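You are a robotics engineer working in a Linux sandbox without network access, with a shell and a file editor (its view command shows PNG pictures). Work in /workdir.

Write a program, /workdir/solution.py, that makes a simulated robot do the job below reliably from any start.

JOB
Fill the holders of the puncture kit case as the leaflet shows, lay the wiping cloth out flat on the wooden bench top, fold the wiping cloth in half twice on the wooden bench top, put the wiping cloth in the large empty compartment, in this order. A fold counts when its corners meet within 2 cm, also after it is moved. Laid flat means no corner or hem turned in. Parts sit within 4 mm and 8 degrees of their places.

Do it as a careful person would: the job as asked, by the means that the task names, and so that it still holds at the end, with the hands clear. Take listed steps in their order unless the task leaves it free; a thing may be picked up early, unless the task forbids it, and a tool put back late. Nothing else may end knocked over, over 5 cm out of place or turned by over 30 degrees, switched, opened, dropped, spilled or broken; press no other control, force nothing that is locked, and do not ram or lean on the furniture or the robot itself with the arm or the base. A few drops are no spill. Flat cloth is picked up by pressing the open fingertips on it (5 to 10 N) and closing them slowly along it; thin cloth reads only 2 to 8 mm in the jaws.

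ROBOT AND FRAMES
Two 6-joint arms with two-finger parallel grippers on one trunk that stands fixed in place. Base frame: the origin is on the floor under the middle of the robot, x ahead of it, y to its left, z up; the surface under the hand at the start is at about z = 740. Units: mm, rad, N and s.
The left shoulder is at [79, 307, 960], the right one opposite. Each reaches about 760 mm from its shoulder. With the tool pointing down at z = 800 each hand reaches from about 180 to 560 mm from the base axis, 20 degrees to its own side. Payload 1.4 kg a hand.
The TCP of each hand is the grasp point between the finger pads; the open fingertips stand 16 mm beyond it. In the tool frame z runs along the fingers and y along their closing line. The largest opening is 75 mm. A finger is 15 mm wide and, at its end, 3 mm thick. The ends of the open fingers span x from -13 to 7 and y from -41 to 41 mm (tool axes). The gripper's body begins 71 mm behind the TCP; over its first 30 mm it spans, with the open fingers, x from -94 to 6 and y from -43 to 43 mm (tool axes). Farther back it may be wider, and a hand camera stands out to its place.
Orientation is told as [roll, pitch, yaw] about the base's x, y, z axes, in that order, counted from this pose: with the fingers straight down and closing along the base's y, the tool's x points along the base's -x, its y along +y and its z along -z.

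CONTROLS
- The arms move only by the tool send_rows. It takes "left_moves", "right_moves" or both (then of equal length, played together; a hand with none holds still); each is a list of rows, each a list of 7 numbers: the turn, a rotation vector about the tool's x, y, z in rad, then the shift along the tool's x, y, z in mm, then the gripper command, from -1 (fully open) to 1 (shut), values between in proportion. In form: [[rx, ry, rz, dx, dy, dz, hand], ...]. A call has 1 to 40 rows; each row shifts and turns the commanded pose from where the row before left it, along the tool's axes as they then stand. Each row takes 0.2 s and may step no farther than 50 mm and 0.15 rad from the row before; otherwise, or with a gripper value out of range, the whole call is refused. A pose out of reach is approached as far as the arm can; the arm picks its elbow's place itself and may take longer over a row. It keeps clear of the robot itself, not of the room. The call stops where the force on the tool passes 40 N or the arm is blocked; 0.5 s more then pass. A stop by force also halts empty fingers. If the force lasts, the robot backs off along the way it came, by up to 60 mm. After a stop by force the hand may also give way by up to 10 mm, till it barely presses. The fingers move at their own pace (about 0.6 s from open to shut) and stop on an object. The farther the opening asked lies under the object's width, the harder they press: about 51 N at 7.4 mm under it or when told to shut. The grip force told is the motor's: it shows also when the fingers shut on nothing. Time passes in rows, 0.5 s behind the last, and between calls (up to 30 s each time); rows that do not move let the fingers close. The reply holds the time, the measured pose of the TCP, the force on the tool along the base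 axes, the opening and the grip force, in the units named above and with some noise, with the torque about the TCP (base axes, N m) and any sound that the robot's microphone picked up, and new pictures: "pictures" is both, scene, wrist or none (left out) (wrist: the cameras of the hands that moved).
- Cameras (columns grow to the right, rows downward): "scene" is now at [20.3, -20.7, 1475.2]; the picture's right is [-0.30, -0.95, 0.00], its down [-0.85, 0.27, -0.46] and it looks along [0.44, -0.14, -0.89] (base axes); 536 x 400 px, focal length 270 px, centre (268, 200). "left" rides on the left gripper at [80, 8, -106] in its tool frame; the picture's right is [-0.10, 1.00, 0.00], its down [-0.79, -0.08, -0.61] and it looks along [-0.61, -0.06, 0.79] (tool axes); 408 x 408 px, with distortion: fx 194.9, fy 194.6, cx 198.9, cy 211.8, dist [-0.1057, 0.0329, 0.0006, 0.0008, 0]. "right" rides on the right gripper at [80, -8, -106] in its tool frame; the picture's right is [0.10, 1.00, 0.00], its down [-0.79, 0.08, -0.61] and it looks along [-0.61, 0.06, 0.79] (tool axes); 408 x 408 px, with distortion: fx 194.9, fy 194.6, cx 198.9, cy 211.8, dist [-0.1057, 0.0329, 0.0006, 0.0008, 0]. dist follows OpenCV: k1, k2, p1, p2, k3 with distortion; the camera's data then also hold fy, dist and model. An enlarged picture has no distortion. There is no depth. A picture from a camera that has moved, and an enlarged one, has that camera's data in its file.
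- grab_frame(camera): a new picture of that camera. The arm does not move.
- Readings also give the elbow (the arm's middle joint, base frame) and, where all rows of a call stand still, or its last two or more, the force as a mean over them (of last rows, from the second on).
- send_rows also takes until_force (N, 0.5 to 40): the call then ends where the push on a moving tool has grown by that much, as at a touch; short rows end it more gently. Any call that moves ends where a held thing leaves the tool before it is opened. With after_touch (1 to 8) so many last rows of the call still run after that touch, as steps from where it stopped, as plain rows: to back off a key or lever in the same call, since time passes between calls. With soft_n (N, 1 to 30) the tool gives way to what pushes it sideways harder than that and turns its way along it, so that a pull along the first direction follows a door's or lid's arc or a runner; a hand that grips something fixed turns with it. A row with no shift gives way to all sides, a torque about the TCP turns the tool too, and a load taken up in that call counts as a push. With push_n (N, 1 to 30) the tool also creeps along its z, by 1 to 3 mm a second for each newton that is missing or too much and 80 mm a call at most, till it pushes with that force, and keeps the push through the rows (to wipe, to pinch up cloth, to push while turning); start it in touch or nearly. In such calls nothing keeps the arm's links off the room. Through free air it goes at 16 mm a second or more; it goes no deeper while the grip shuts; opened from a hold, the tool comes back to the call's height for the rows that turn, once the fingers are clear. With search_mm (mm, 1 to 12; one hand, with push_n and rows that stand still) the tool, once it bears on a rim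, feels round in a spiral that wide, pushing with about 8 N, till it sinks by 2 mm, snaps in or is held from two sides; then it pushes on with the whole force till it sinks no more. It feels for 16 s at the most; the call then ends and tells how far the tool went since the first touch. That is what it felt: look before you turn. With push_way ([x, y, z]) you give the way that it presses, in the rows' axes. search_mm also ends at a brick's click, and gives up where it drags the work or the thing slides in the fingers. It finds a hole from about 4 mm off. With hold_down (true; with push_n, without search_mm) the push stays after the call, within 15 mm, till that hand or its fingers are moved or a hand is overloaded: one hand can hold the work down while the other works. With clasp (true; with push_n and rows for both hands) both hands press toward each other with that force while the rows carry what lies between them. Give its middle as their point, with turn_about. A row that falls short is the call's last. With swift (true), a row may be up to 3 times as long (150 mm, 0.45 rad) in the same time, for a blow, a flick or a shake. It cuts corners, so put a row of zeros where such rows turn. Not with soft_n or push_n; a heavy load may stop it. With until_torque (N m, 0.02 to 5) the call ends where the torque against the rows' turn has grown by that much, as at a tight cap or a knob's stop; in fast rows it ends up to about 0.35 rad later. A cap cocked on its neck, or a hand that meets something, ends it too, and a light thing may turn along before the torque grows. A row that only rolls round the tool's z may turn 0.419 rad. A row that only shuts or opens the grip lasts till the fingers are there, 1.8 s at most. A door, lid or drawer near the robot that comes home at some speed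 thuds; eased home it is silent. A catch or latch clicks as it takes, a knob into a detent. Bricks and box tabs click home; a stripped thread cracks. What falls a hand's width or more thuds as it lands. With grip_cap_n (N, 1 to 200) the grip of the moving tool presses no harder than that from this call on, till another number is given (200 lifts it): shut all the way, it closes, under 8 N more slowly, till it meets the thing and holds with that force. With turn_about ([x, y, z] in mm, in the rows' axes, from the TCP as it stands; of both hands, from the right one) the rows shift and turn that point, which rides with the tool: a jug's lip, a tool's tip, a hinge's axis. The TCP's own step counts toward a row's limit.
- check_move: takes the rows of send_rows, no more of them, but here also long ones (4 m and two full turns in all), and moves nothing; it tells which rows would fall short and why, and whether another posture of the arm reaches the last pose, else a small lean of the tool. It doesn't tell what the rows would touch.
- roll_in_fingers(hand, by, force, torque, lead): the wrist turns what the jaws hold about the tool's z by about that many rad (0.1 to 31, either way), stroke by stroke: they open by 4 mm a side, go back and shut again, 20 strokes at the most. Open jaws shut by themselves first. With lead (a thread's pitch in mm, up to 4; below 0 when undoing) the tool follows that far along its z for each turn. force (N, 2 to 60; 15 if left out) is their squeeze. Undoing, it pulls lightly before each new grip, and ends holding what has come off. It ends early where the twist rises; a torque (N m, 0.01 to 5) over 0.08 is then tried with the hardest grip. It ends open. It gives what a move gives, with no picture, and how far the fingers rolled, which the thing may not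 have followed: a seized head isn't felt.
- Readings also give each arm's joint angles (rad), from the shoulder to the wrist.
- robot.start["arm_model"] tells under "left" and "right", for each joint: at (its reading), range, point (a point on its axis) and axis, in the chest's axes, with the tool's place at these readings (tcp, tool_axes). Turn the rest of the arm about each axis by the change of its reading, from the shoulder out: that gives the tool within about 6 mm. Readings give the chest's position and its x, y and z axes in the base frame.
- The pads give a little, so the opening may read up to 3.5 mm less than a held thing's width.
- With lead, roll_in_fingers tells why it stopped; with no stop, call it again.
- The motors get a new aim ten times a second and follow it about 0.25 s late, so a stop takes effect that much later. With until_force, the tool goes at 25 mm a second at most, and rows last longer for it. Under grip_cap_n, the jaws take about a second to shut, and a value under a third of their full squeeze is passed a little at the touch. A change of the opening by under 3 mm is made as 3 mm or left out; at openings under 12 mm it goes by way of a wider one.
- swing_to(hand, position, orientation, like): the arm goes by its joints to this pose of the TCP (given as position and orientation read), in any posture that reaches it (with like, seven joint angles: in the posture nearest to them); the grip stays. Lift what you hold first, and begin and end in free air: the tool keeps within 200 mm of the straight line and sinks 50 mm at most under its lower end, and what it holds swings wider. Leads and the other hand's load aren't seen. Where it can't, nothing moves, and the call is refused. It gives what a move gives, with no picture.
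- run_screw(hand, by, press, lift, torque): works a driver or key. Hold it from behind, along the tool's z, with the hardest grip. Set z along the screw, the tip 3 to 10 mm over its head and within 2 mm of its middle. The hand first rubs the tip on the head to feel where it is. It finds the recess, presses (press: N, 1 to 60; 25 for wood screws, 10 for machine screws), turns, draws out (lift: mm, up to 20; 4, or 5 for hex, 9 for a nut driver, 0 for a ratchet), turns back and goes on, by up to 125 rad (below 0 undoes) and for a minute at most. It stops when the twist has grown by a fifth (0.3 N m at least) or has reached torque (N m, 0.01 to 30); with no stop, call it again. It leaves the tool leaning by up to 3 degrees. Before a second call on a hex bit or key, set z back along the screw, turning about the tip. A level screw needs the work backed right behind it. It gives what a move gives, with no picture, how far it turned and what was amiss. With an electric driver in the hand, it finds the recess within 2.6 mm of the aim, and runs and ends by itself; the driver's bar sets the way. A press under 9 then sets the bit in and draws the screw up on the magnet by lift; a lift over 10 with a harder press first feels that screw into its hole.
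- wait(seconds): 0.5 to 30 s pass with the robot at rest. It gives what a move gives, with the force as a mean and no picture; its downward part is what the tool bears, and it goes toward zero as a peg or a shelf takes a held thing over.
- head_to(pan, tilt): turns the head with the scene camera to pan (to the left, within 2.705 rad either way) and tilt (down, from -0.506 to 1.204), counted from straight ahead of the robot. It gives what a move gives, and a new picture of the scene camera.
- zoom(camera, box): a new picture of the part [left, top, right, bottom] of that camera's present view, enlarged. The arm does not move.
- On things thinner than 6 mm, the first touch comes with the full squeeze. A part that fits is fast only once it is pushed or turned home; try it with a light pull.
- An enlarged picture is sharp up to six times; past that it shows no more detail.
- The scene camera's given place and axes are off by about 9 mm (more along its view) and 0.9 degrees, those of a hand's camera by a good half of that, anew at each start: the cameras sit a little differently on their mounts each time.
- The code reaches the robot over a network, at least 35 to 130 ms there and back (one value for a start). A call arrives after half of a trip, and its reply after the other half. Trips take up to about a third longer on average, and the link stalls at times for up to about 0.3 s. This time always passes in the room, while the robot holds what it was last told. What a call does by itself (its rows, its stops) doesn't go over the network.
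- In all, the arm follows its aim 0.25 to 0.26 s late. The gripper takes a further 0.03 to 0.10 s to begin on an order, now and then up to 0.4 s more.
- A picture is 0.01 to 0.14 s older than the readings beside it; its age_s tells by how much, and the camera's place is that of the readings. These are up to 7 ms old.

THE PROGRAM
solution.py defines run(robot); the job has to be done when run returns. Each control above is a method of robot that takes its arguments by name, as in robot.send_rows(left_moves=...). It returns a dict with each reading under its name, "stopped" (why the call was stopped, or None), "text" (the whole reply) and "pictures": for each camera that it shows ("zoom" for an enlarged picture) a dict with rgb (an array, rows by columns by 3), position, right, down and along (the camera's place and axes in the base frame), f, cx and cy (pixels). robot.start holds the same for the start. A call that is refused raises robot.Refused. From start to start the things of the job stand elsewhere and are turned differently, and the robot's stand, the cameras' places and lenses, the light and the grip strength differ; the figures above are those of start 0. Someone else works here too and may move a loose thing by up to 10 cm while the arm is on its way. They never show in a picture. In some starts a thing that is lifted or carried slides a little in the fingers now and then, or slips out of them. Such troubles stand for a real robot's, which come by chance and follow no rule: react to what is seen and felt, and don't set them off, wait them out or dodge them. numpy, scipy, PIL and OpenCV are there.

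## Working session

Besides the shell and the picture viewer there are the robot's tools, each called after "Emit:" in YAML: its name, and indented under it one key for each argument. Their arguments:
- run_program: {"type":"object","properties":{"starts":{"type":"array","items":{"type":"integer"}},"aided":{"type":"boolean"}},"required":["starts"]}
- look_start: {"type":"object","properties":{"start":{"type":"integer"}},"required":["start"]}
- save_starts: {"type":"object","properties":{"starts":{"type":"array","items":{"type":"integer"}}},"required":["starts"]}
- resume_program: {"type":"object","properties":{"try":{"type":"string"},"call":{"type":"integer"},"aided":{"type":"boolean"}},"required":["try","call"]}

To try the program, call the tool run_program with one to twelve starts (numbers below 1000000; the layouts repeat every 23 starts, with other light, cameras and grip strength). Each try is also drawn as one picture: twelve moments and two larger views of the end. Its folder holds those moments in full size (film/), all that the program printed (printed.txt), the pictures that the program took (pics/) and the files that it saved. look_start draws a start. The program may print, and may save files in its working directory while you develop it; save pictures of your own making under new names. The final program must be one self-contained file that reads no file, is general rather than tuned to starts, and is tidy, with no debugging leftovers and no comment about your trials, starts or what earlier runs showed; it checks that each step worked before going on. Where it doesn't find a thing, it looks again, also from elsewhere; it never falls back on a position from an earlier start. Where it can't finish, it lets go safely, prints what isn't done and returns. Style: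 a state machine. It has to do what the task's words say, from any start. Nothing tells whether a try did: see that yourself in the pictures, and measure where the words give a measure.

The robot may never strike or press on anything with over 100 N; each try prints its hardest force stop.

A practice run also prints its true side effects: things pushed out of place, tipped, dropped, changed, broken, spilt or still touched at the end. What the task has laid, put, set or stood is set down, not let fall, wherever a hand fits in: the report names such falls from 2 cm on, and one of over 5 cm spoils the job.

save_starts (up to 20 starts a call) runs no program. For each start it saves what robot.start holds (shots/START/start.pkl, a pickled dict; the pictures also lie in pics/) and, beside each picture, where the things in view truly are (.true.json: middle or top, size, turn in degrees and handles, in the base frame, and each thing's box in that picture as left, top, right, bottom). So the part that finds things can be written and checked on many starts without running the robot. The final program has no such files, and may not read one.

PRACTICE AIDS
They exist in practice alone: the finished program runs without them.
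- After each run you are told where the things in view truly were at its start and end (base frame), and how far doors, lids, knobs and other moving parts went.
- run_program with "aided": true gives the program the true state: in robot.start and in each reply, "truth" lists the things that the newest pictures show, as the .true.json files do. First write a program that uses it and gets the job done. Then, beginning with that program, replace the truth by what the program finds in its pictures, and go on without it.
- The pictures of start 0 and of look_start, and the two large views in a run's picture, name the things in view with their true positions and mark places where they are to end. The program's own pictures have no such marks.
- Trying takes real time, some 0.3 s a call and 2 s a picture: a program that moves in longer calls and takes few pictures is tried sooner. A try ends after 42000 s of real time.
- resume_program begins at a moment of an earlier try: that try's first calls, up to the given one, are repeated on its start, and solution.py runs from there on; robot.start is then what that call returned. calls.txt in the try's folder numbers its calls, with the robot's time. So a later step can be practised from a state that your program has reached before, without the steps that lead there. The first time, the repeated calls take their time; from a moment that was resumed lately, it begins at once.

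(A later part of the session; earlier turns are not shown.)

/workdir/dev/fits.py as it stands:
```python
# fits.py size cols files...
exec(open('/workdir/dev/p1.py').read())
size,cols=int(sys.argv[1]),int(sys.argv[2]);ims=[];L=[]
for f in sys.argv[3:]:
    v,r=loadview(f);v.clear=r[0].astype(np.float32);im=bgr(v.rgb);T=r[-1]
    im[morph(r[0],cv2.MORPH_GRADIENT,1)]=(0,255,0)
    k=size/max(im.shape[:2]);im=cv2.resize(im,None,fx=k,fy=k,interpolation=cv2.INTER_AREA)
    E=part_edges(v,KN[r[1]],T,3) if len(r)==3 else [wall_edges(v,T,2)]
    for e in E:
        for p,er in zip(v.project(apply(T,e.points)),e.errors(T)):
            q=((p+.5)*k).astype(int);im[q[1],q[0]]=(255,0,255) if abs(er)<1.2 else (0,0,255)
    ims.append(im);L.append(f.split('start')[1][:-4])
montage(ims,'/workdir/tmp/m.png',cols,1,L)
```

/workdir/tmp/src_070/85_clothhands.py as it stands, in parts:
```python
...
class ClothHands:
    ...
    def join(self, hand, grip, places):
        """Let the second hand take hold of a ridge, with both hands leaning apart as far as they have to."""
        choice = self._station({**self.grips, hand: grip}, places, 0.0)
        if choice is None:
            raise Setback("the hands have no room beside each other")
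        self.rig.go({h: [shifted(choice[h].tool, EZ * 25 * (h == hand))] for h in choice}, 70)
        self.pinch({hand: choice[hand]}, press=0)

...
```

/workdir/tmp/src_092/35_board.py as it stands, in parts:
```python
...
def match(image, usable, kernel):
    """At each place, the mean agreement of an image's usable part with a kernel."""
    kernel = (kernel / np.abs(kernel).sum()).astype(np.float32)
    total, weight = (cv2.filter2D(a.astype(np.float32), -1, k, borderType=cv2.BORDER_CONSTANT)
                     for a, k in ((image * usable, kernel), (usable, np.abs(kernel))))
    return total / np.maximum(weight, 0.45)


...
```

View /workdir/tmp/m.png

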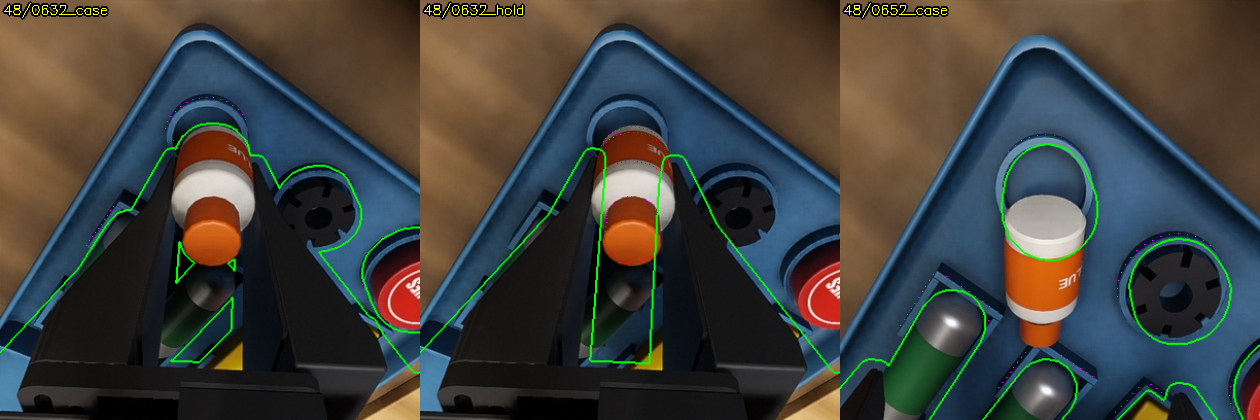

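```bash
cd /workdir && python3 - <<'EOF'
import glob,re
for d in sorted(glob.glob('runs/092_*')):
    L=open(d+'/printed.txt').read().split('\n');p=0;kind='';cur=''
    f=lambda l:' '.join('%.1f'%float(x) for x in re.findall(r'-?\d+\.?\d*',l.rsplit('[',1)[1]))
    for l in L:
        if 'GRASP' in l: kind=l.split()[4]
        if 'PLACE' in l: p=1;cur=''
        elif p==1 and ' sight ' in l: cur=l.split()[4]+' '+f(l)
        elif 'SETBACK' in l: p=0
        elif p==1 and '] case ' in l: cur+=' | '+l.split()[3]+' '+f(l);n=l.split()[0][2:];p=2
        elif p==2 and 'SEARCHED' in l:
            if kind in('tin','key','bottle'): print(d[-2:],n,kind[:3],cur,'|',f(l))
            p=0
EOF
sed -n '/^def solve_pose/,/^def agreement/p' src/20_view.py; sed -n '/def see_case/,/def see_fingertips/p' src/60_calib.py;  sed -n '/def move_case/,/def tool/p' src/60_calib.py | head -30
```

```text
46 316 tin 0.99 0.5 -0.1 -0.1 0.1 0.3 0.9 | 0.44 -1.0 0.4 0.2 -0.4 0.3 -1.0 | 0.1 0.3 0.6
46 368 key 0.72 -0.2 -0.2 0.0 -0.1 -0.3 0.6 | 0.76 0.4 0.2 0.2 -0.2 0.4 -0.1 | -0.6 -0.7 1.0
46 417 bot 0.66 -0.8 -0.3 -0.1 -0.1 -1.1 0.5 | 0.64 0.8 0.3 0.2 -0.4 0.9 0.4 | -0.2 1.1 -1.7
47 461 tin 0.95 0.6 0.4 -0.5 4.2 0.5 2.5 | 0.25 2.4 6.3 1.1 -5.3 6.2 -14.1 | 1.9 -2.2 -2.4
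47 517 key 0.98 0.2 0.3 -0.3 0.8 -0.6 1.6 | 0.59 0.3 -1.6 0.1 -1.1 -0.4 4.2 | -2.0 -0.3 -3.0
47 623 bot 0.85 0.3 -0.5 -0.1 0.8 0.9 -1.0 | 0.3 -1.7 -2.1 0.1 -0.0 0.6 5.4 | 0.2 -0.6 -0.9
48 294 tin 0.39 -0.4 0.2 -0.1 -1.4 -0.8 1.1 | 0.57 0.8 -0.6 0.2 0.4 0.2 1.8 | 0.0 -0.1 -1.9
48 339 key 0.96 -0.2 0.5 -0.1 -1.5 -1.0 0.6 | 0.61 0.5 0.2 -0.1 0.4 -0.2 0.2 | -0.6 -0.2 -1.1
48 632 bot 0.36 -0.9 1.1 0.1 -1.2 -0.0 -1.8 | 0.35 -1.1 -3.0 -0.2 0.5 -0.8 9.2 | -0.2 -0.4 -2.2
49 259 tin 0.96 -0.0 -0.2 -0.0 0.1 -0.9 1.1 | 0.7 0.2 -0.3 0.3 -0.4 1.5 0.8 | -0.4 -0.1 -1.2
49 299 key 0.97 -0.4 -0.1 -0.0 0.0 -0.5 1.1 | 0.41 0.4 -0.5 0.3 -0.3 0.6 2.1 | 0.5 0.7 -0.7
49 345 bot 1.0 -0.6 0.2 -0.0 -0.4 -1.1 0.6 | 0.53 -0.4 0.4 -0.1 0.3 0.3 -0.7 | 0.1 -0.3 -2.4
50 267 tin 0.47 -0.1 -0.1 -0.0 -0.4 -0.7 0.8 | 0.47 0.3 -1.8 0.3 0.1 0.8 6.5 | 0.6 0.3 -1.6
50 309 key 1.0 -0.2 0.1 -0.0 -0.7 -0.5 0.4 | 0.41 0.4 -0.5 0.2 -0.4 0.1 2.6 | 0.0 0.2 -0.2
50 351 bot 1.0 -0.2 0.3 -0.1 -0.6 -0.9 0.6 | 0.53 0.0 -1.2 0.3 -0.2 0.6 2.8 | 0.7 -0.1 -1.5
53 270 tin 0.42 -0.2 0.1 -0.3 -1.6 -2.6 0.3 | 0.44 0.2 -0.2 0.2 -0.2 0.8 1.7 | -1.1 -2.1 5.9
53 334 key 0.74 -0.4 0.1 -0.2 -0.9 -2.0 1.0 | 0.45 0.6 0.2 -0.0 -0.4 0.1 0.7 | -1.2 -0.1 5.7
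53 399 bot 0.7 -0.9 -0.0 -0.2 0.5 -2.5 2.9 | 0.3 0.2 -3.0 -0.1 -0.0 0.8 8.5 | 5.7 2.3 3.8
54 247 tin 0.99 -0.3 0.2 -0.3 -1.6 -1.2 0.5 | 0.84 0.3 -1.9 0.1 0.5 0.1 5.9 | 0.1 0.1 -0.9
54 295 key 0.99 -0.1 0.5 -0.2 -1.0 -0.2 0.2 | 0.56 0.3 0.1 -0.0 0.0 -0.6 0.1 | -0.0 -0.3 -2.5
54 340 bot 0.38 -1.4 -0.0 0.0 -1.7 -1.1 1.0 | 0.49 -1.1 -0.3 -0.1 -0.5 -0.5 0.8 | 0.1 1.6 -4.6
55 337 tin 1.0 0.4 0.0 -0.1 0.1 -0.2 0.2 | 0.54 -2.1 -0.1 0.2 -0.7 0.5 1.7 | -0.4 0.7 -0.2
55 405 key 0.79 -0.6 -0.1 -0.1 -0.0 -1.3 0.1 | 0.28 0.9 -0.1 0.3 -0.2 1.3 1.7 | 1.1 0.2 0.0
55 455 key 0.86 -0.6 0.2 0.1 0.4 0.3 -0.2 | 0.23 1.0 -0.0 0.1 -0.5 0.4 1.4 | -1.8 2.0 0.9
55 501 key 0.81 -0.2 0.0 0.2 -1.0 0.2 0.1 | 0.69 0.5 0.4 0.2 0.6 0.6 -0.3 | -2.0 1.1 0.4
55 621 key 0.81 -0.4 -0.3 -0.1 -0.3 -0.9 0.7 | 0.7 0.7 0.2 -0.1 0.5 -0.3 0.5 | -1.6 0.5 0.9
55 773 key 0.49 -0.5 0.0 -0.1 0.1 -0.6 0.2 | 0.16 1.2 1.2 0.3 -0.4 1.6 -1.3 | -1.8 0.5 -0.5
55 830 key 0.86 -0.4 -0.3 0.3 -0.0 1.1 0.8 | 0.74 0.7 0.1 -0.2 0.7 -1.5 0.3 | -3.4 0.2 0.9
55 889 key 0.86 -0.2 -0.0 0.3 -0.1 1.1 -0.0 | 0.73 0.6 -0.1 -0.3 0.6 -1.3 1.1 | -0.9 0.2 -0.3
55 947 key 0.85 -0.2 -0.2 0.2 0.1 1.0 0.3 | 0.75 0.6 0.1 -0.1 0.2 -0.6 1.0 | -1.9 0.4 -0.5
55 1006 key 0.95 -0.3 -0.2 -0.0 0.1 -0.4 0.5 | 0.74 0.7 0.1 0.1 0.4 0.6 0.7 | -2.2 0.5 0.9
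55 1060 key 0.84 -0.3 -0.2 0.2 0.2 0.9 0.2 | 0.7 0.9 -0.1 -0.1 0.2 -0.6 1.4 | -2.4 0.2 0.4
55 1113 key 0.9 -0.0 -0.1 -0.1 0.2 -0.8 0.1 | 0.36 1.7 -3.5 0.1 -0.3 0.5 12.6 | -3.3 2.4 1.5
55 1188 key 0.9 -0.1 -0.2 0.2 -0.1 0.5 0.6 | 0.63 0.6 -0.3 -0.1 -0.1 -1.5 1.6 | -0.3 0.2 -1.8
58 258 tin 0.99 0.7 -0.2 -0.0 -0.2 0.6 1.4 | 0.6 -0.7 0.2 -0.0 -0.1 0.0 -0.6 | -0.4 0.6 1.4
58 303 key 0.85 -0.1 -0.6 0.1 0.3 0.1 1.3 | 0.71 0.6 0.7 0.0 -0.5 0.3 -0.2 | -0.2 0.7 0.6
58 378 bot 0.42 -1.2 -0.3 -0.1 -0.9 -1.6 0.0 | 0.55 1.9 0.6 0.2 0.8 1.1 -0.3 | 0.3 0.4 -0.9
61 281 tin 1.0 0.2 0.1 -0.2 -1.2 -1.1 0.1 | 0.69 0.1 -0.2 0.1 0.1 0.1 0.7 | 0.3 0.7 -1.9
61 332 key 0.95 -0.2 -0.0 -0.1 -0.6 -1.9 0.3 | 0.81 0.5 -0.1 0.1 -0.5 0.7 0.5 | -0.4 0.7 -0.3
61 379 bot 0.69 -2.4 -3.3 0.5 0.5 0.7 7.9 | 0.35 1.5 1.6 -0.5 0.7 -1.2 -2.7 | -1.8 0.8 -4.5
62 260 tin 0.42 -0.2 0.1 -0.2 -1.5 -1.0 0.7 | 0.6 0.6 -0.7 0.2 0.2 0.5 1.9 | 0.8 0.3 -1.5
62 304 key 0.99 -0.2 0.3 -0.1 -1.2 -0.6 -0.2 | 0.5 0.4 0.1 0.0 -0.1 0.1 0.4 | 1.0 2.0 -1.7
62 350 bot 0.62 -1.1 -2.5 -0.5 1.1 -3.3 7.5 | 0.34 0.3 -0.2 0.5 -0.3 2.4 0.8 | -1.4 0.8 -2.8
66 477 tin 0.99 0.8 -0.1 -0.1 -0.6 0.3 0.7 | 0.66 -0.7 -0.2 -0.0 0.3 0.2 0.9 | -0.5 1.4 -0.2
66 522 key 0.75 -0.1 0.3 -0.0 0.3 -0.7 -1.0 | 0.74 0.1 -0.1 0.1 -0.1 0.9 0.7 | -0.5 0.4 -2.4
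66 567 bot 0.44 -1.2 -0.3 -0.2 -0.6 -1.6 0.8 | 0.56 -1.5 -0.1 0.2 -0.3 1.1 -0.2 | 2.0 0.5 -2.1
def solve_pose(T, edges, prior, prior_info, tolerance, swelling=False):
    """Robust least squares for a pose; gives it with the information that the edges hold.

    With swelling, an outline that appears thicker or thinner all round does not count against a pose.
    """
    def errors(at):
        return np.concatenate([e.errors(at) for e in edges])

    weights = np.concatenate([e.weights for e in edges])
    nudges = np.diag([1e-4] * 3 + [1e-2] * 3)
    for limit in (2.0 * tolerance, 1.4 * tolerance, tolerance):
        error = errors(T)
        slope = np.stack([(errors(stepped(T, n)) - error) / n.sum() for n in nudges], 1)
        trust = weights / (1 + (error / limit) ** 2) ** 2 / max(tolerance, 1.0) ** 2
        slope -= swelling * (trust @ slope) / (trust.sum() + 1)
        weighted = slope.T * trust
        info = weighted @ slope
        pull = weighted @ error + prior_info @ step_between(prior, T)
        T = stepped(T, -np.linalg.solve(info + prior_info, pull))
    return T, info


def agreement(T, edges, tolerance, swelling=0.0):
    def see_case(self, name, view, T, info):
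        """Take in a fit of the case; False if it contradicts what is known."""
        seen = inverse(view.pose) @ T
        eye = inverse(seen)[:3, 3]
        swing = np.r_[np.eye(3), np.cross(eye, np.eye(3)).T]
        turn, shift = (0.0005, 0.3) if name == "scene" else (0.004, 0.8)
        noise = (2.0 * np.linalg.inv(info + spread_info(0.1, 30)) + turn ** 2 * swing @ swing.T
                 + np.diag([0.001] * 3 + [shift] * 3) ** 2)
        own = self.SCENE if name == "scene" else self.ARM[name]
        return self._update(
            lambda x: step_between(seen, inverse(self.camera(name, view.told, x)) @ self.case(x)),
            noise, np.r_[own, self.CASE])

    def see_fingertips(self, hand, view, pixels, opening):
    def move_case(self, T):
        """Forget where the case was; it is now about there."""
        self.state[self.CASE] = heading(T[:3, 0]), T[0, 3], T[1, 3]
        self.cov[self.CASE, :] = self.cov[:, self.CASE] = 0
        self.cov[self.CASE, self.CASE] = np.diag([0.1, 30, 30]) ** 2

    def unsettle_case(self):
        """The case has been touched and may have moved a little."""
        self.cov[self.CASE, self.CASE] += np.diag([0.01, 1.5, 1.5]) ** 2

    def see_case(self, name, view, T, info):
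        """Take in a fit of the case; False if it contradicts what is known."""
        seen = inverse(view.pose) @ T
        eye = inverse(seen)[:3, 3]
        swing = np.r_[np.eye(3), np.cross(eye, np.eye(3)).T]
        turn, shift = (0.0005, 0.3) if name == "scene" else (0.004, 0.8)
        noise = (2.0 * np.linalg.inv(info + spread_info(0.1, 30)) + turn ** 2 * swing @ swing.T
                 + np.diag([0.001] * 3 + [shift] * 3) ** 2)
        own = self.SCENE if name == "scene" else self.ARM[name]
        return self._update(
            lambda x: step_between(seen, inverse(self.camera(name, view.told, x)) @ self.case(x)),
            noise, np.r_[own, self.CASE])

    def see_fingertips(self, hand, view, pixels, opening):
        tips = (FINGERTIP + EY * opening / 2) * [[1, -1, 1], [1, 1, 1]]
        view = copy(view)

        def residual(x):
            view.pose = self.mount(hand, x)
            return (view.project(tips) - pixels).ravel()
```

```bash
cd /workdir && awk -F'[[ ]+' '($2=="~"&&$3>=641&&$3<=652)' runs/092_start48/printed.txt | cut -c1-150; echo; grep -v "  ~" runs/092_start55/printed.txt | grep -E "key|SETB" | grep -v survey | awk -F'[[ ]' '$2>=364 && $2<=850' | cut -c1-130 | head -64; sed -n 1,110p src/40_parts.py
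```

```text
  ~[641 972s] lag right [-0.22 -0.25 -0.21 -0.73  1.29 -1.67] [ 0.3  1.1 -0.3] [] None
  ~[641 972s] ease [-1.02 -0.58 -3.44] 1.18
  ~[642 972s] lag right [-0.27 -0.36 -0.3  -0.78  1.13 -1.34] [ 0.3 -0.5  0.4] [] None
  ~[642 972s] ease [-0.12  0.12 -2.74] 0.19
  ~[643 974s] lag right [-0.19 -0.46 -0.09 -0.91  0.69 -2.04] [ 1.   2.5 -0.6] [] None
  ~[643 974s] ease [-0.42  0.22 -1.44] 0.51
  ~[644 974s] lag right [-0.09 -0.56  0.05 -1.07  0.9  -2.3 ] [0.1 0.2 0.7] [] None
  ~[644 974s] ease [-0.02 -0.28 -0.24] 0.32
  ~[645 975s] lag right [-0.04 -0.38  0.11 -1.53  0.19 -2.1 ] [0.  0.3 0.4] [] None
  ~[646 983s] lag right [-0.12  0.29 -0.29  0.96 -0.32 -1.09] [0.2 0.4 0.2] ['grip_cap_n'] None
  ~[647 984s] lag right [ 0.    0.06 -0.    0.52  0.15 -0.06] [-0.4 -1.2  0. ] [] None
  ~[648 986s] lag right [ 0.    0.06 -0.    0.45  0.09 -0.06] [-0.4 -0.9  0.5] [] None
  ~[649 987s] lag right [ 0.    0.1  -0.    0.72 -1.05  0.56] [-0.8 -0.1 -1.4] [] None
  ~[650 988s] lag right [-0.26 -0.12 -0.31 -0.51 -0.16 -2.88] [-2.4 -1.9  0.6] [] None
  ~[651 990s] lag right [-0.19 -0.32 -0.28 -0.89  0.08 -2.61] [ 0.3  0.9 -0.7] [] None
  ~[652 990s] case 0.82 [ 1.65  0.78 -0.13  0.73 -0.24 -4.74]
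  ~[652 990s] fits glue bottle [0.28 0.71 0.17]

[366 546s] SETBACK the spoke key is not where it was seen
[376 567s] look spoke key 0.55 [-2.75  2.84 -0.03] [-0.01 -0.   -0.  ] 0.01
[376 567s] GRASP spoke key right 1.02 yaw 0.59 tilt 0.1 sway 0.0
[421 619s] SEAT spoke key 2 [0.25 0.69 0.31]
[428 634s] CHECK spoke key 3.5 0.85 0.71 4.28 ([0, 2, 5], 20, -16)
[428 634s] SETBACK the spoke key does not sit in its holder
[437 651s] look spoke key 0.68 [ 2.38 -2.98  3.2 ] [-0.27 -0.15 -0.  ] 0.29
[439 654s] look spoke key 0.76 [-1.46 -0.4   4.18] [-0.01 -0.05 -0.01] 0.32
[439 654s] GRASP spoke key right 0.96 yaw -0.69 tilt -0.2 sway 0.08
[472 692s] SEAT spoke key 2 [-1.88  2.36  3.97]
[479 706s] CHECK spoke key 3.9 0.81 1.2 0.47 ([0, 0, 0], 0, -29)
[486 711s] CHECK spoke key 4.2 0.65 4.21 1.47 ([0, 0, 0], 0, -29)
[488 723s] look spoke key 0.75 [ 1.61 -4.25 -0.56] [ 0.02 -0.07  0.  ] 0.07
[488 723s] GRASP spoke key right 0.74 yaw -0.2 tilt -0.1 sway -0.05
[515 759s] SEAT spoke key 2 [-0.87 -0.55  2.88]
[522 774s] CHECK spoke key 4.2 0.7 2.02 0.4 ([1, 0, 0], 0, -26)
[529 778s] CHECK spoke key 4.2 0.69 4.63 0.84 ([1, 0, 0], 0, -26)
[531 793s] look spoke key 0.76 [ 3.27 -3.33 -1.05] [-0.06 -0.07  0.  ] 0.05
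[531 793s] GRASP spoke key right 0.69 yaw 0.04 tilt -0.0 sway 0.0
[538 803s] SETBACK the spoke key was not gripped
[551 825s] SETBACK the spoke key is not where it was seen
[563 851s] SETBACK there is no way to grip the spoke key
[583 902s] SETBACK the spoke key is not where it was seen
[603 947s] look spoke key 0.79 [ 1.45 -3.38  2.56] [-0.02 -0.04  0.  ] 0.03
[603 947s] GRASP spoke key right 0.69 yaw 0.04 tilt -0.0 sway 0.0
[631 978s] SEAT spoke key 2 [-1.34 -0.02  1.32]
[638 992s] CHECK spoke key 4.2 0.74 1.79 1.13 ([1, 0, 0], 0, -30)
[645 997s] CHECK spoke key 4.2 0.64 4.61 0.92 ([1, 0, 0], 0, -30)
[658 1036s] look spoke key 0.83 [ 2.85 -3.89 -1.63] [-0.01 -0.08  0.  ] 0.07
[658 1036s] SETBACK there is no way to grip the spoke key
[679 1090s] SETBACK the spoke key is not where it was seen
[699 1134s] SETBACK the spoke key is not where it was seen
[717 1172s] SETBACK there is no way to grip the spoke key
[737 1220s] SETBACK the spoke key is not where it was seen
[758 1264s] look spoke key 0.82 [ 2.61 -4.42 -1.85] [-0.02 -0.04  0.  ] 0.02
[760 1268s] look spoke key 0.73 [0.41 3.47 3.19] [-0.01  0.03 -0.  ] 0.01
[760 1268s] GRASP spoke key right 1.11 yaw -1.11 tilt 0.2 sway 0.0
[788 1298s] SEAT spoke key 2 [-1.8   2.28  3.41]
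[795 1313s] CHECK spoke key 4.2 0.84 0.91 0.25 ([0, -1, 0], 0, -30)
[802 1317s] CHECK spoke key 4.2 0.72 4.92 0.79 ([0, -1, 0], 0, -30)
[815 1354s] look spoke key 0.84 [-0.34 -5.18  3.78] [-0.05 -0.05  0.  ] 0.03
[815 1354s] GRASP spoke key right 0.68 yaw -0.04 tilt -0.0 sway -0.0
[847 1388s] SEAT spoke key 2 [-3.38 -0.27  6.6 ]


# ----------------------------------------------------------------------------- the parts
# A part's frame lies in its middle. Round parts have z as their axis; the fingers close along y.

class Solid:
    """A convex piece of a part, of one colour."""

    def __init__(self, colour, points):
        self.colour, self.points = colour, np.asarray(points, float)
        self.middle = self.points.mean(0)
        self.planes = np.unique(np.round(ConvexHull(self.points).equations, 5), axis=0)

    def top(self, T):
        """The corners of its faces that look upward."""
        planes = self.planes[self.planes[:, :3] @ T[2, :3] > 0.4]
        return self.points[(np.abs(self.points @ planes[:, :3].T + planes[:, 3]) < 0.01).any(1)]

    def blocks(self, points, eye):
        """Which points it hides from an eye."""
        rate = unit(eye - points) @ self.planes[:, :3].T + 1e-9
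        crossing = -(points @ self.planes[:, :3].T + self.planes[:, 3] + 0.15) / rate
        return np.where(rate < 0, crossing, 0).max(1) < np.where(rate > 0, crossing, np.inf).min(1)


def lathed(colour, *profile):
    return Solid(colour, np.concatenate([circle(radius, z) for z, radius in profile]))


def slabs(colour, width, *sections):
    """A bar, piece by piece, from its sections: x, bottom, top."""
    return [Solid(colour, [[x, y * width / 2, z] for x, *ends in pair for z in ends for y in (-1, 1)])
            for pair in zip(sections, sections[1:])]


UPRIGHT, LYING = np.eye(3), rot(EY * np.pi / 2)


class Kind:
    """A kind of part: its shape, the ways it can rest, where it is gripped and where it belongs.

    The first solid has the colour by which it is found; the first stance is the one in its holder.
    The fingertips go `sink` below the first free one of the points `grips`.
    A fit that scores under `doubtful` is not believed.
    """

    def __init__(self, name, solids, stances, holders, grips, sink, doubtful=0.45, is_round=True):
        self.name, self.solids, self.stances, self.is_round = name, solids, stances, is_round
        self.grips, self.sink, self.colour = np.array(grips, float), sink, solids[0].colour
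        self.doubtful = doubtful
        self.corners = np.concatenate([solid.points for solid in solids])
        self.width = np.ptp(self.corners[:, 1])
        self.radius = np.linalg.norm(self.corners, axis=1).max()
        self.seats = [self.resting(stances[0], 0.0, [x, y, CASE_FLOOR]) for x, y in holders]
        cells = np.stack(np.meshgrid(*(np.linspace(-h, h, int(h / 3) + 2) for h in self.corners.max(0))), -1)
        cells = cells.reshape(-1, 3)
        inside = [(cells @ s.planes[:, :3].T + s.planes[:, 3]).max(1) < 1 for s in solids]
        self.cloud = cells[np.any(inside, 0)]

    def resting(self, stance, yaw, ground):
        return pose(rot(EZ * yaw) @ stance, ground - EZ * (self.corners @ stance[2]).min())

    def spins_freely(self, R):
        return self.is_round and abs(R[2, 2]) > 0.7

    def lean(self, T, stance=None):
        """The least turn that takes a pose into a stance, by default the one in the holder."""
        stance = self.stances[0] if stance is None else stance
        if self.is_round and not self.spins_freely(stance):
            return turn_between(T[:3, 2], level(heading(T[:3, 2])))
        return turn_between(T[:3, :3] @ stance[2], EZ)

    def turn_onto(self, T, seat):
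        """The least turn that makes a pose lie like a seat."""
        return turn_between(T[:3, 2], seat[:3, 2]) if self.is_round else rotvec(seat[:3, :3] @ T[:3, :3].T)

    def variants(self, T):
        """The poses that look the same and have their y about level."""
        if not self.is_round:
            return [T]
        start = -np.arctan2(T[2, 1], -T[2, 0])
        spun = [T @ pose(rot(EZ * (start + a)), 0) for a in np.radians(np.arange(0, 360, 15))]
        return [S for S in spun if abs(S[2, 1]) < 0.14]


LEVER = Kind("tyre lever",
             slabs("yellow", 17.3, (-52, -5, 3), (-40, -6, 6), (22, -6, 6), (39, -6, -1), (51, -4, -2.2)),
             [UPRIGHT, rot(EX * np.pi / 2), rot(-EX * np.pi / 2)],
             [(SLOT_X, slot[0]) for slot in SLOTS[:2]], np.outer((0, -7, 7), EX), 2.5,
             doubtful=0.68, is_round=False)
CARTRIDGE = Kind("gas cartridge",
                 [lathed("green", (-24.5, 11.1), (8.2, 11.1)),
                  lathed("pale", (-43, 0.5), (-42.2, 4.2), (-39.8, 7.8), (-36.2, 10.2), (-32, 11), (-24.5, 11)),
                  lathed("pale", (8.2, 11), (16.8, 11), (21.7, 9), (30, 4.4)), lathed("pale", (30, 4.4), (43, 4.5))],
                 [LYING], [(SLOT_X, slot[0]) for slot in SLOTS[2:]], np.outer((-2, -8, 5), EZ), 5.5)
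TIN = Kind("patch tin", [lathed("red", (3, 23), (10, 23), (11, 22)), lathed(None, (-11, 22.5), (3, 22.5))],
           [UPRIGHT], [(RING_X, RINGS[0][0])], [(0, 0, 0)], 1.0)
KEY = Kind("spoke key", [lathed("grey", (-8, 15.9), (8, 15.9))],
           [UPRIGHT, LYING], [(RING_X, RINGS[1][0])], [(0, 0, 0)], -0.5)
GLUE = Kind("glue bottle",
            [lathed("orange", (-19.5, 13.2), (2, 13.2)), lathed("orange", (14.4, 7.8), (26, 7.8)),
             lathed("pale", (-26, 12), (-25, 13), (-19.5, 13)), lathed("pale", (2, 13), (7.8, 13), (14.4, 6.6))],
            [UPRIGHT, LYING], [(RING_X, RINGS[2][0])], [(0, 0, -3)], 8.0)
KINDS = (LEVER, CARTRIDGE, TIN, KEY, GLUE)  # in the leaflet's order


def showing(view, kind, T):
    """The corners of what shows of each solid.

    The key's sides mirror the case, and a lever's are often lost in their own shade.
```

```bash
cd /workdir && python3 - <<'EOF'
import glob,re,collections,ast,numpy as np
S=collections.defaultdict(list)
for d in sorted(glob.glob('runs/0[3-9]*')):
    try: L=open(d+'/printed.txt').read().split('\n')
    except: continue
    if int(d[5:8])<36: continue
    seen=set()
    for i,l in enumerate(L):
        m=re.match(r'\[(\d+) \d+s\] CHECK \w+ (\w+) (\S+) (.*?) ?(\(\[.*)',l)
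        if not m: continue
        j=i
        while 'CHECK' in L[j] or L[j].startswith('  ~'): j+=1
        scene='] survey' in L[j]
        t=ast.literal_eval(m[5]);v=m[4].split();k=m[2]
        bad=np.linalg.norm(t[0])>3.6 or (k!='cartridge' and t[1]>7)
        flag=v[0]=='unseen' or max(float(v[1]),float(v[2])*(2.2 if k=='lever' else 1))>=float(m[3])
        if (flag or bad) and (scene,k,flag,bad) not in seen: seen.add((scene,k,flag,bad));print(d[5:8],d[14:],m[1],'scene' if scene else 'hand',k,'FLAG' if flag else 'missed','bad' if bad else 'GOOD',' '.join(v),t[:2])
        if not bad and v[0]!='unseen': S[scene,k].append([float(v[1]),float(v[2])])
for k,v in sorted(S.items()): print(k,len(v),np.round(np.percentile(v,[50,95,100],axis=0).T,1).tolist())
EOF
python3 dev/fits.py 380 4 runs/092_start55/{0486_check,0529_check,0366_look,0551_look}.pkl runs/092_start66/0{144,153,172,191}_look.pkl; sed -n 110,236p src/40_parts.py; cat src/55_layout.py
```

```text
067 0 407 scene tin missed bad 0.96 1.09 0.31 ([3, 2, 0], 0)
067 13 81 hand lever FLAG GOOD 1.05 4.61 1.56 ([2, 2, 0], 0)
067 13 183 scene lever FLAG GOOD 0.96 2.46 95.82 ([0, 2, 0], 0)
067 14 148 hand lever FLAG bad 1.05 4.08 5.04 ([-9, 2, 3], 6)
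067 4 294 hand tin FLAG bad 0.93 11.09 0.31 ([-6, 13, 8], 0)
078 0 360 hand key missed bad 0.74 1.01 2.3 ([1, 1, 5], 19)
078 0 367 scene key missed bad 0.86 0.91 3.66 ([1, 1, 5], 19)
078 1 233 hand cartridge FLAG GOOD unseen ([2, 0, 0], 6)
078 14 400 hand key FLAG GOOD unseen ([1, 1, 0], 0)
078 21 345 hand tin FLAG GOOD 0.68 3.79 4.5 ([1, 0, 0], 0)
092 47 110 hand lever FLAG bad 0.99 1.13 3.96 ([-4, 0, 3], 6)
092 47 162 hand lever FLAG GOOD 1.01 4.48 0.63 ([2, 0, 0], 0)
092 47 213 scene lever FLAG bad 1.0 2.81 3.62 ([-3, -1, 3], 6)
092 47 541 hand key FLAG GOOD unseen ([1, -1, 0], 0)
092 48 652 hand bottle FLAG bad 0.71 25.39 35.87 ([23, 17, -9], 111)
092 49 558 scene lever FLAG GOOD 0.95 2.82 96.69 ([-1, -2, 0], 0)
092 54 223 hand cartridge missed bad 0.74 1.01 0.32 ([3, -2, 0], 9)
092 54 230 scene cartridge missed bad 0.66 0.23 0.09 ([3, -2, 0], 9)
092 55 428 hand key FLAG bad 0.85 0.71 4.28 ([0, 2, 5], 20)
092 55 486 scene key FLAG GOOD 0.65 4.21 1.47 ([0, 0, 0], 0)
092 62 374 hand bottle FLAG GOOD unseen ([0, -1, 0], 0)
(False, 'bottle') 32 [[1.7, 2.3, 2.6], [0.8, 1.7, 1.8]]
(False, 'cartridge') 72 [[1.6, 2.9, 3.0], [0.5, 1.9, 2.8]]
(False, 'key') 43 [[1.7, 2.9, 3.0], [0.4, 1.8, 2.4]]
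(False, 'lever') 80 [[1.2, 2.7, 4.6], [0.4, 0.9, 1.6]]
(False, 'tin') 38 [[0.6, 1.3, 3.8], [0.3, 0.7, 4.5]]
(True, 'bottle') 38 [[1.4, 2.0, 2.1], [0.5, 1.0, 1.2]]
(True, 'cartridge') 505 [[1.4, 2.5, 2.8], [0.3, 1.0, 1.3]]
(True, 'key') 125 [[1.4, 4.6, 4.9], [0.3, 0.9, 1.5]]
(True, 'lever') 712 [[0.9, 1.8, 2.8], [0.7, 1.1, 96.7]]
(True, 'tin') 183 [[1.1, 2.0, 2.2], [0.3, 0.6, 0.8]]
    The key's sides mirror the case, and a lever's are often lost in their own shade.
    """
    whole = {solid: solid.points for solid in kind.solids if solid.colour}
    if kind not in (LEVER, KEY):
        return whole
    tops = {solid: solid.top(T) for solid in kind.solids}
    if kind is KEY:
        around = view.project(T[:3, 3] + circle(25, 0))
        return tops if (sample(view.blueness, around) > 0.08).mean() > 0.3 else whole
    body, top = (view.cover([apply(T, p) for p in shape.values()]) & (view.clear > 0) for shape in (whole, tops))
    if not top.any() or not (body & ~top).any():
        return whole
    return whole if np.median(view.light[body & ~top]) > 0.35 * np.median(view.light[top]) else tops


def patches(view, shapes, T, border=9.0):
    """Where each colour of a part appears, and the background around it."""
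    eye = apply(inverse(T), view.pose[:3, 3])
    masks, taken = {}, view.clear == 0
    for solid in sorted(shapes, key=lambda s: abs(s.middle[2] - eye[2])):
        own = view.cover([apply(T, shapes[solid])])
        masks[solid.colour] = masks.get(solid.colour, False) | own & ~taken
        taken = taken | own
    return masks, view.cover([apply(T, p) for p in shapes.values()], int(border * view.scale_at(T[:3, 3]))) & ~taken


def likeness(view, kind, T):
    """How well the colours in a view agree with a part at a pose, from 0 to 1."""
    masks, around = patches(view, showing(view, kind, T), T)
    around &= ~view.cover([apply(T, solid.points) for solid in kind.solids])
    near = np.any([around, *masks.values()], 0)
    overlaps = [(own & view.colours[c]).sum() / ((own | near & view.colours[c]).sum() + 30) 
                for c, own in masks.items()]
    return np.mean(overlaps) * min(2.5 * (view.colours["ground"][around].sum() + 1) / (around.sum() + 1), 1)


def part_edges(view, kind, T, reach):
    """The outlines of a part's colours, which are told from their surroundings as they now appear."""
    shapes = showing(view, kind, T)
    masks, around = patches(view, shapes, T)
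    near = np.any([around, *masks.values()], 0)
    eye, offsets = apply(inverse(T), view.pose[:3, 3]), np.arange(-reach - 1, reach + 1.2, 0.5)
    belongs, edges = {}, []
    for colour, own in masks.items():
        inside, outside = (ndimage.gaussian_filter(
            np.bincount(view.shades[m], minlength=4096).reshape(16, 16, 16) / (m.sum() + 1), 0.5).ravel()
            for m in (own, near & ~own))
        odds = (inside / (inside + outside + 1e-5)).astype(np.float32)
        belongs[colour] = 0.7 * odds[view.shades] + np.float32(0.3) * view.colours[colour]
        if kind is KEY:  # bridge the slots in its rim
            belongs[colour] = cv2.morphologyEx(belongs[colour], cv2.MORPH_CLOSE, disc(int(2.8 * view.scale_at(T[:3, 3]))))
    for solid in shapes:
        points, pixels, normals = outline(view, T, shapes[solid])
        keep = view.shows(pixels) & (sample(masks[solid.colour].astype(np.uint8), pixels + 2 * normals) == 0)
        for neighbour in kind.solids:
            keep &= ~neighbour.blocks(points, eye)
        keep &= (kind is not TIN) | (points[:, 2] > 7)  # its lid fades into its mirroring side
        points, pixels, normals = points[keep], pixels[keep], normals[keep]
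        fall = sum(-np.sign(d) * profiles(belongs[solid.colour], pixels, normals, offsets + d) for d in (-4, -2, 2, 4))
        before, after = (profiles(view.smooth, pixels, normals, offsets + d) for d in (-1, 1))
        sharpness = np.linalg.norm(after - before, axis=-1) ** 0.3 * (1 - 0.004 * np.abs(offsets))
        found, height = peaks(np.clip(fall, 0, 1.2) * sharpness, offsets)
        edges.append(Edges(view, points, normals, pixels + normals * found[:, None], np.clip(height / 2 - 0.4, 0, 1)))
    return edges


def lid_ring(view, T, reach):
    """The white line that is printed round the tin's lid."""
    points, pixels, normals = outline(view, T, circle(18.0, 11, 64))
    points, pixels, normals = (a[view.shows(pixels)] for a in (points, pixels, normals))
    offsets, gap = np.arange(-reach - 1, reach + 1.2, 0.5), 1.2 * view.scale_at(T[:3, 3]) + 1
    inner, line, outer = (profiles(view.smooth[..., 1], pixels, normals, offsets + d) for d in (-gap, 0, gap))
    found, height = peaks(line - (inner + outer) / 2 - np.abs(inner - outer) / 4, offsets)
    return [Edges(view, points, normals, pixels + normals * found[:, None], np.clip(height / 10 - 0.5, 0, 1))]


WIDE, CLOSE = (14, 9, 6, 4, 2.5, 1.5, 1.2), (7, 4, 3, 2, 1.2, 1)


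def fit_part(view, kind, guess, prior_info, reaches=WIDE):
    """A part's pose in a view, and how well it fits, from 0 to 1. The reaches are in mm."""
    T, scale = guess, view.scale_at(guess[:3, 3])
    for reach in reaches:
        by_ring, reach = kind is TIN and reach < 7, max(reach * scale, 2.0)
        edges = lid_ring(view, T, reach) if by_ring else part_edges(view, kind, T, reach)
        T, _ = solve_pose(T, edges, guess, 12 * prior_info / max(reach / 3, 1) ** 2, reach / 3, not by_ring)
    good, sought = agreement(T, edges, max(0.45 * scale, 1.0), 0.4 * scale)
    return T, np.sqrt(good / max(sought, 20) * likeness(view, kind, T))


def resting_info(T, slant, height):
    """What is known of a part that rests on something: about its slant and its height."""
    to_part = np.kron(np.eye(2), T[:3, :3].T)
    return to_part @ spread_info([slant, slant, 1.0], [30, 30, height]) @ to_part.T


def blobs(view, kind, z):
    """The middles, as pixels, of patches that have a kind's colour and could be of its size."""
    scale = view.scale_at(view.on_level(view.centre, z))
    coloured, width = view.colours[kind.colour] & (view.clear > 0), kind.width * scale
    found = []
    for closing, opening in ((width / 9, width / 7), (0, width / 3.5)):
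        mask = morph(ndimage.binary_fill_holes(morph(coloured, cv2.MORPH_CLOSE, closing)), cv2.MORPH_OPEN, opening)
        for ring in cv2.findContours(mask.astype(np.uint8), cv2.RETR_EXTERNAL, cv2.CHAIN_APPROX_SIMPLE)[0]:
            middle, sides, _ = cv2.minAreaRect(view.on_level(ring[:, 0], z)[:, :2].astype(np.float32))
            new = all(np.linalg.norm(place[:2] - middle) > 7 for place in found)
            whole = (ring > 0).all() and (ring < view.size - 1).all()
            if new and whole and 0.3 * kind.width < min(sides) and 0.42 * kind.radius < max(sides) < 3.2 * kind.radius:
                found.append(at_height(middle, z))
    return [view.project(place) for place in found]


def guesses(view, kind, pixel, ground):
    """The few resting poses that best explain a patch of a kind's colour."""
    poses = []
    for stance in kind.stances:
        tried = []
        for middle in [s.middle for s in kind.solids if s.colour == kind.colour] if kind.is_round else kind.grips[:1]:
            for yaw in np.radians([0] if kind.spins_freely(stance) else np.arange(0, 360, 10)):
                T = kind.resting(stance, yaw, 0 * EZ)
                anchor = apply(T, middle)
                height = ground(T[:3, 3] + view.on_level(pixel, BENCH_Z + 5 + anchor[2]) - anchor)
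                T = shifted(T, view.on_level(pixel, height + anchor[2]) - anchor)
                tried.append((likeness(view, kind, T), yaw, T))
        best = max(tried, key=by_first)
        poses += [best] + sorted((t for t in tried if np.cos(t[1] - best[1]) < 0), key=by_first)[-1:]
    return [T for score, _, T in poses if score > max(0.7 * max(poses, key=by_first)[0], 0.15)]


# ----------------------------------------------------------------------------- what lies where

class Part:
    def __init__(self, kind, T, score=1.0):
        self.kind, self.pose, self.score = kind, T, score

    @property
    def place(self):
        return self.pose[:3, 3]


class Layout:
    """The things on the bench, as far as they have been seen."""

    def __init__(self, calibration):
        self.case = calibration.case
        self.board, self.parts, self.cloth = None, [], np.zeros((0, 3))

    def ground(self, points):
        """The height of the bench, the board or the case's floor under points."""
        heights = BENCH_Z + CASE_FLOOR * (outside(self.case(), CASE_HALF, points) < 0)
        if self.board is None:
            return heights
        return np.where(outside(self.board, BOARD_HALF, points) < 0, BOARD_TOP, heights)

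    def on_pegs(self, points):
        """Whether any point is on the pegs between which the board holds cartridges."""
        return cKDTree(apply(self.board, BOARD_PEGS)[:, :2]).query(points[:, :2])[0].min() < 5

    def walls(self):
        return apply(self.case(), CASE_TOPS)

    def clutter(self, but=None):
        """Points on the loose things."""
        return np.concatenate([self.cloth[::4] + EZ * 12] + [apply(p.pose, p.kind.cloud) for p in self.parts if p is not but])

    def is_flat_under(self, kind, T):
        if self.board is None or cKDTree(self.walls()[:, :2]).query(apply(T, kind.cloud)[:, :2])[0].min() < 5:
            return False
        return self.ground(T[:3, 3] + circle(12, 0, 8)).min() >= self.ground(apply(T, kind.cloud)).max()

    def find(self, view, kind, expected=None):
        """The parts of a kind that a view shows, the clearest first; or only the one near an expected pose."""
        found = []
        for pixel in blobs(view, kind, BENCH_Z + 18):
            spots = np.array([view.on_level(pixel, BENCH_Z + height) for height in (18, 55 if kind is GLUE else 18)])
            if 140 < spots[0, 0] < 720 and (expected is None or np.linalg.norm(spots - expected[:3, 3], axis=1).min() < 35):
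                fits = [part for T in guesses(view, kind, pixel, self.ground) for part in self._fit(view, kind, T)]
                found += sorted(fits, key=lambda part: part.score)[-1:]
        if expected is not None:
            found += self._fit(view, kind, expected, 0.07)
        trace("fits", kind.name, np.array([p.score for p in found]), level=2)
        found = sorted((part for part in found if part.score > 0.42), key=lambda part: -part.score)
        return [part for k, part in enumerate(found)
                if all(np.linalg.norm(part.place - p.place) > 0.9 * kind.width for p in found[:k])]

    def _fit(self, view, kind, T, favour=0.0):
        """Fits from a guess; the farther one leans, the less it is believed."""
        slant, rolls = 0.08 if kind is CARTRIDGE else 0.03, (0,)
        if not self.is_flat_under(kind, T):
            slant, rolls = 0.45, (0,) if kind.is_round or favour else (0, -0.6, 0.6)
        info, reaches = resting_info(T, slant, 5 + 10 * slant), CLOSE if favour else WIDE
        fits = [fit_part(view, kind, T @ pose(rot(EX * roll), 0), info, reaches) for roll in rolls]
        return [Part(kind, S, score * (1 + favour - 0.1 * np.linalg.norm(kind.lean(S)))) for S, score in fits]

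    def seat(self, kind, number):
        return self.case() @ kind.seats[number]
```

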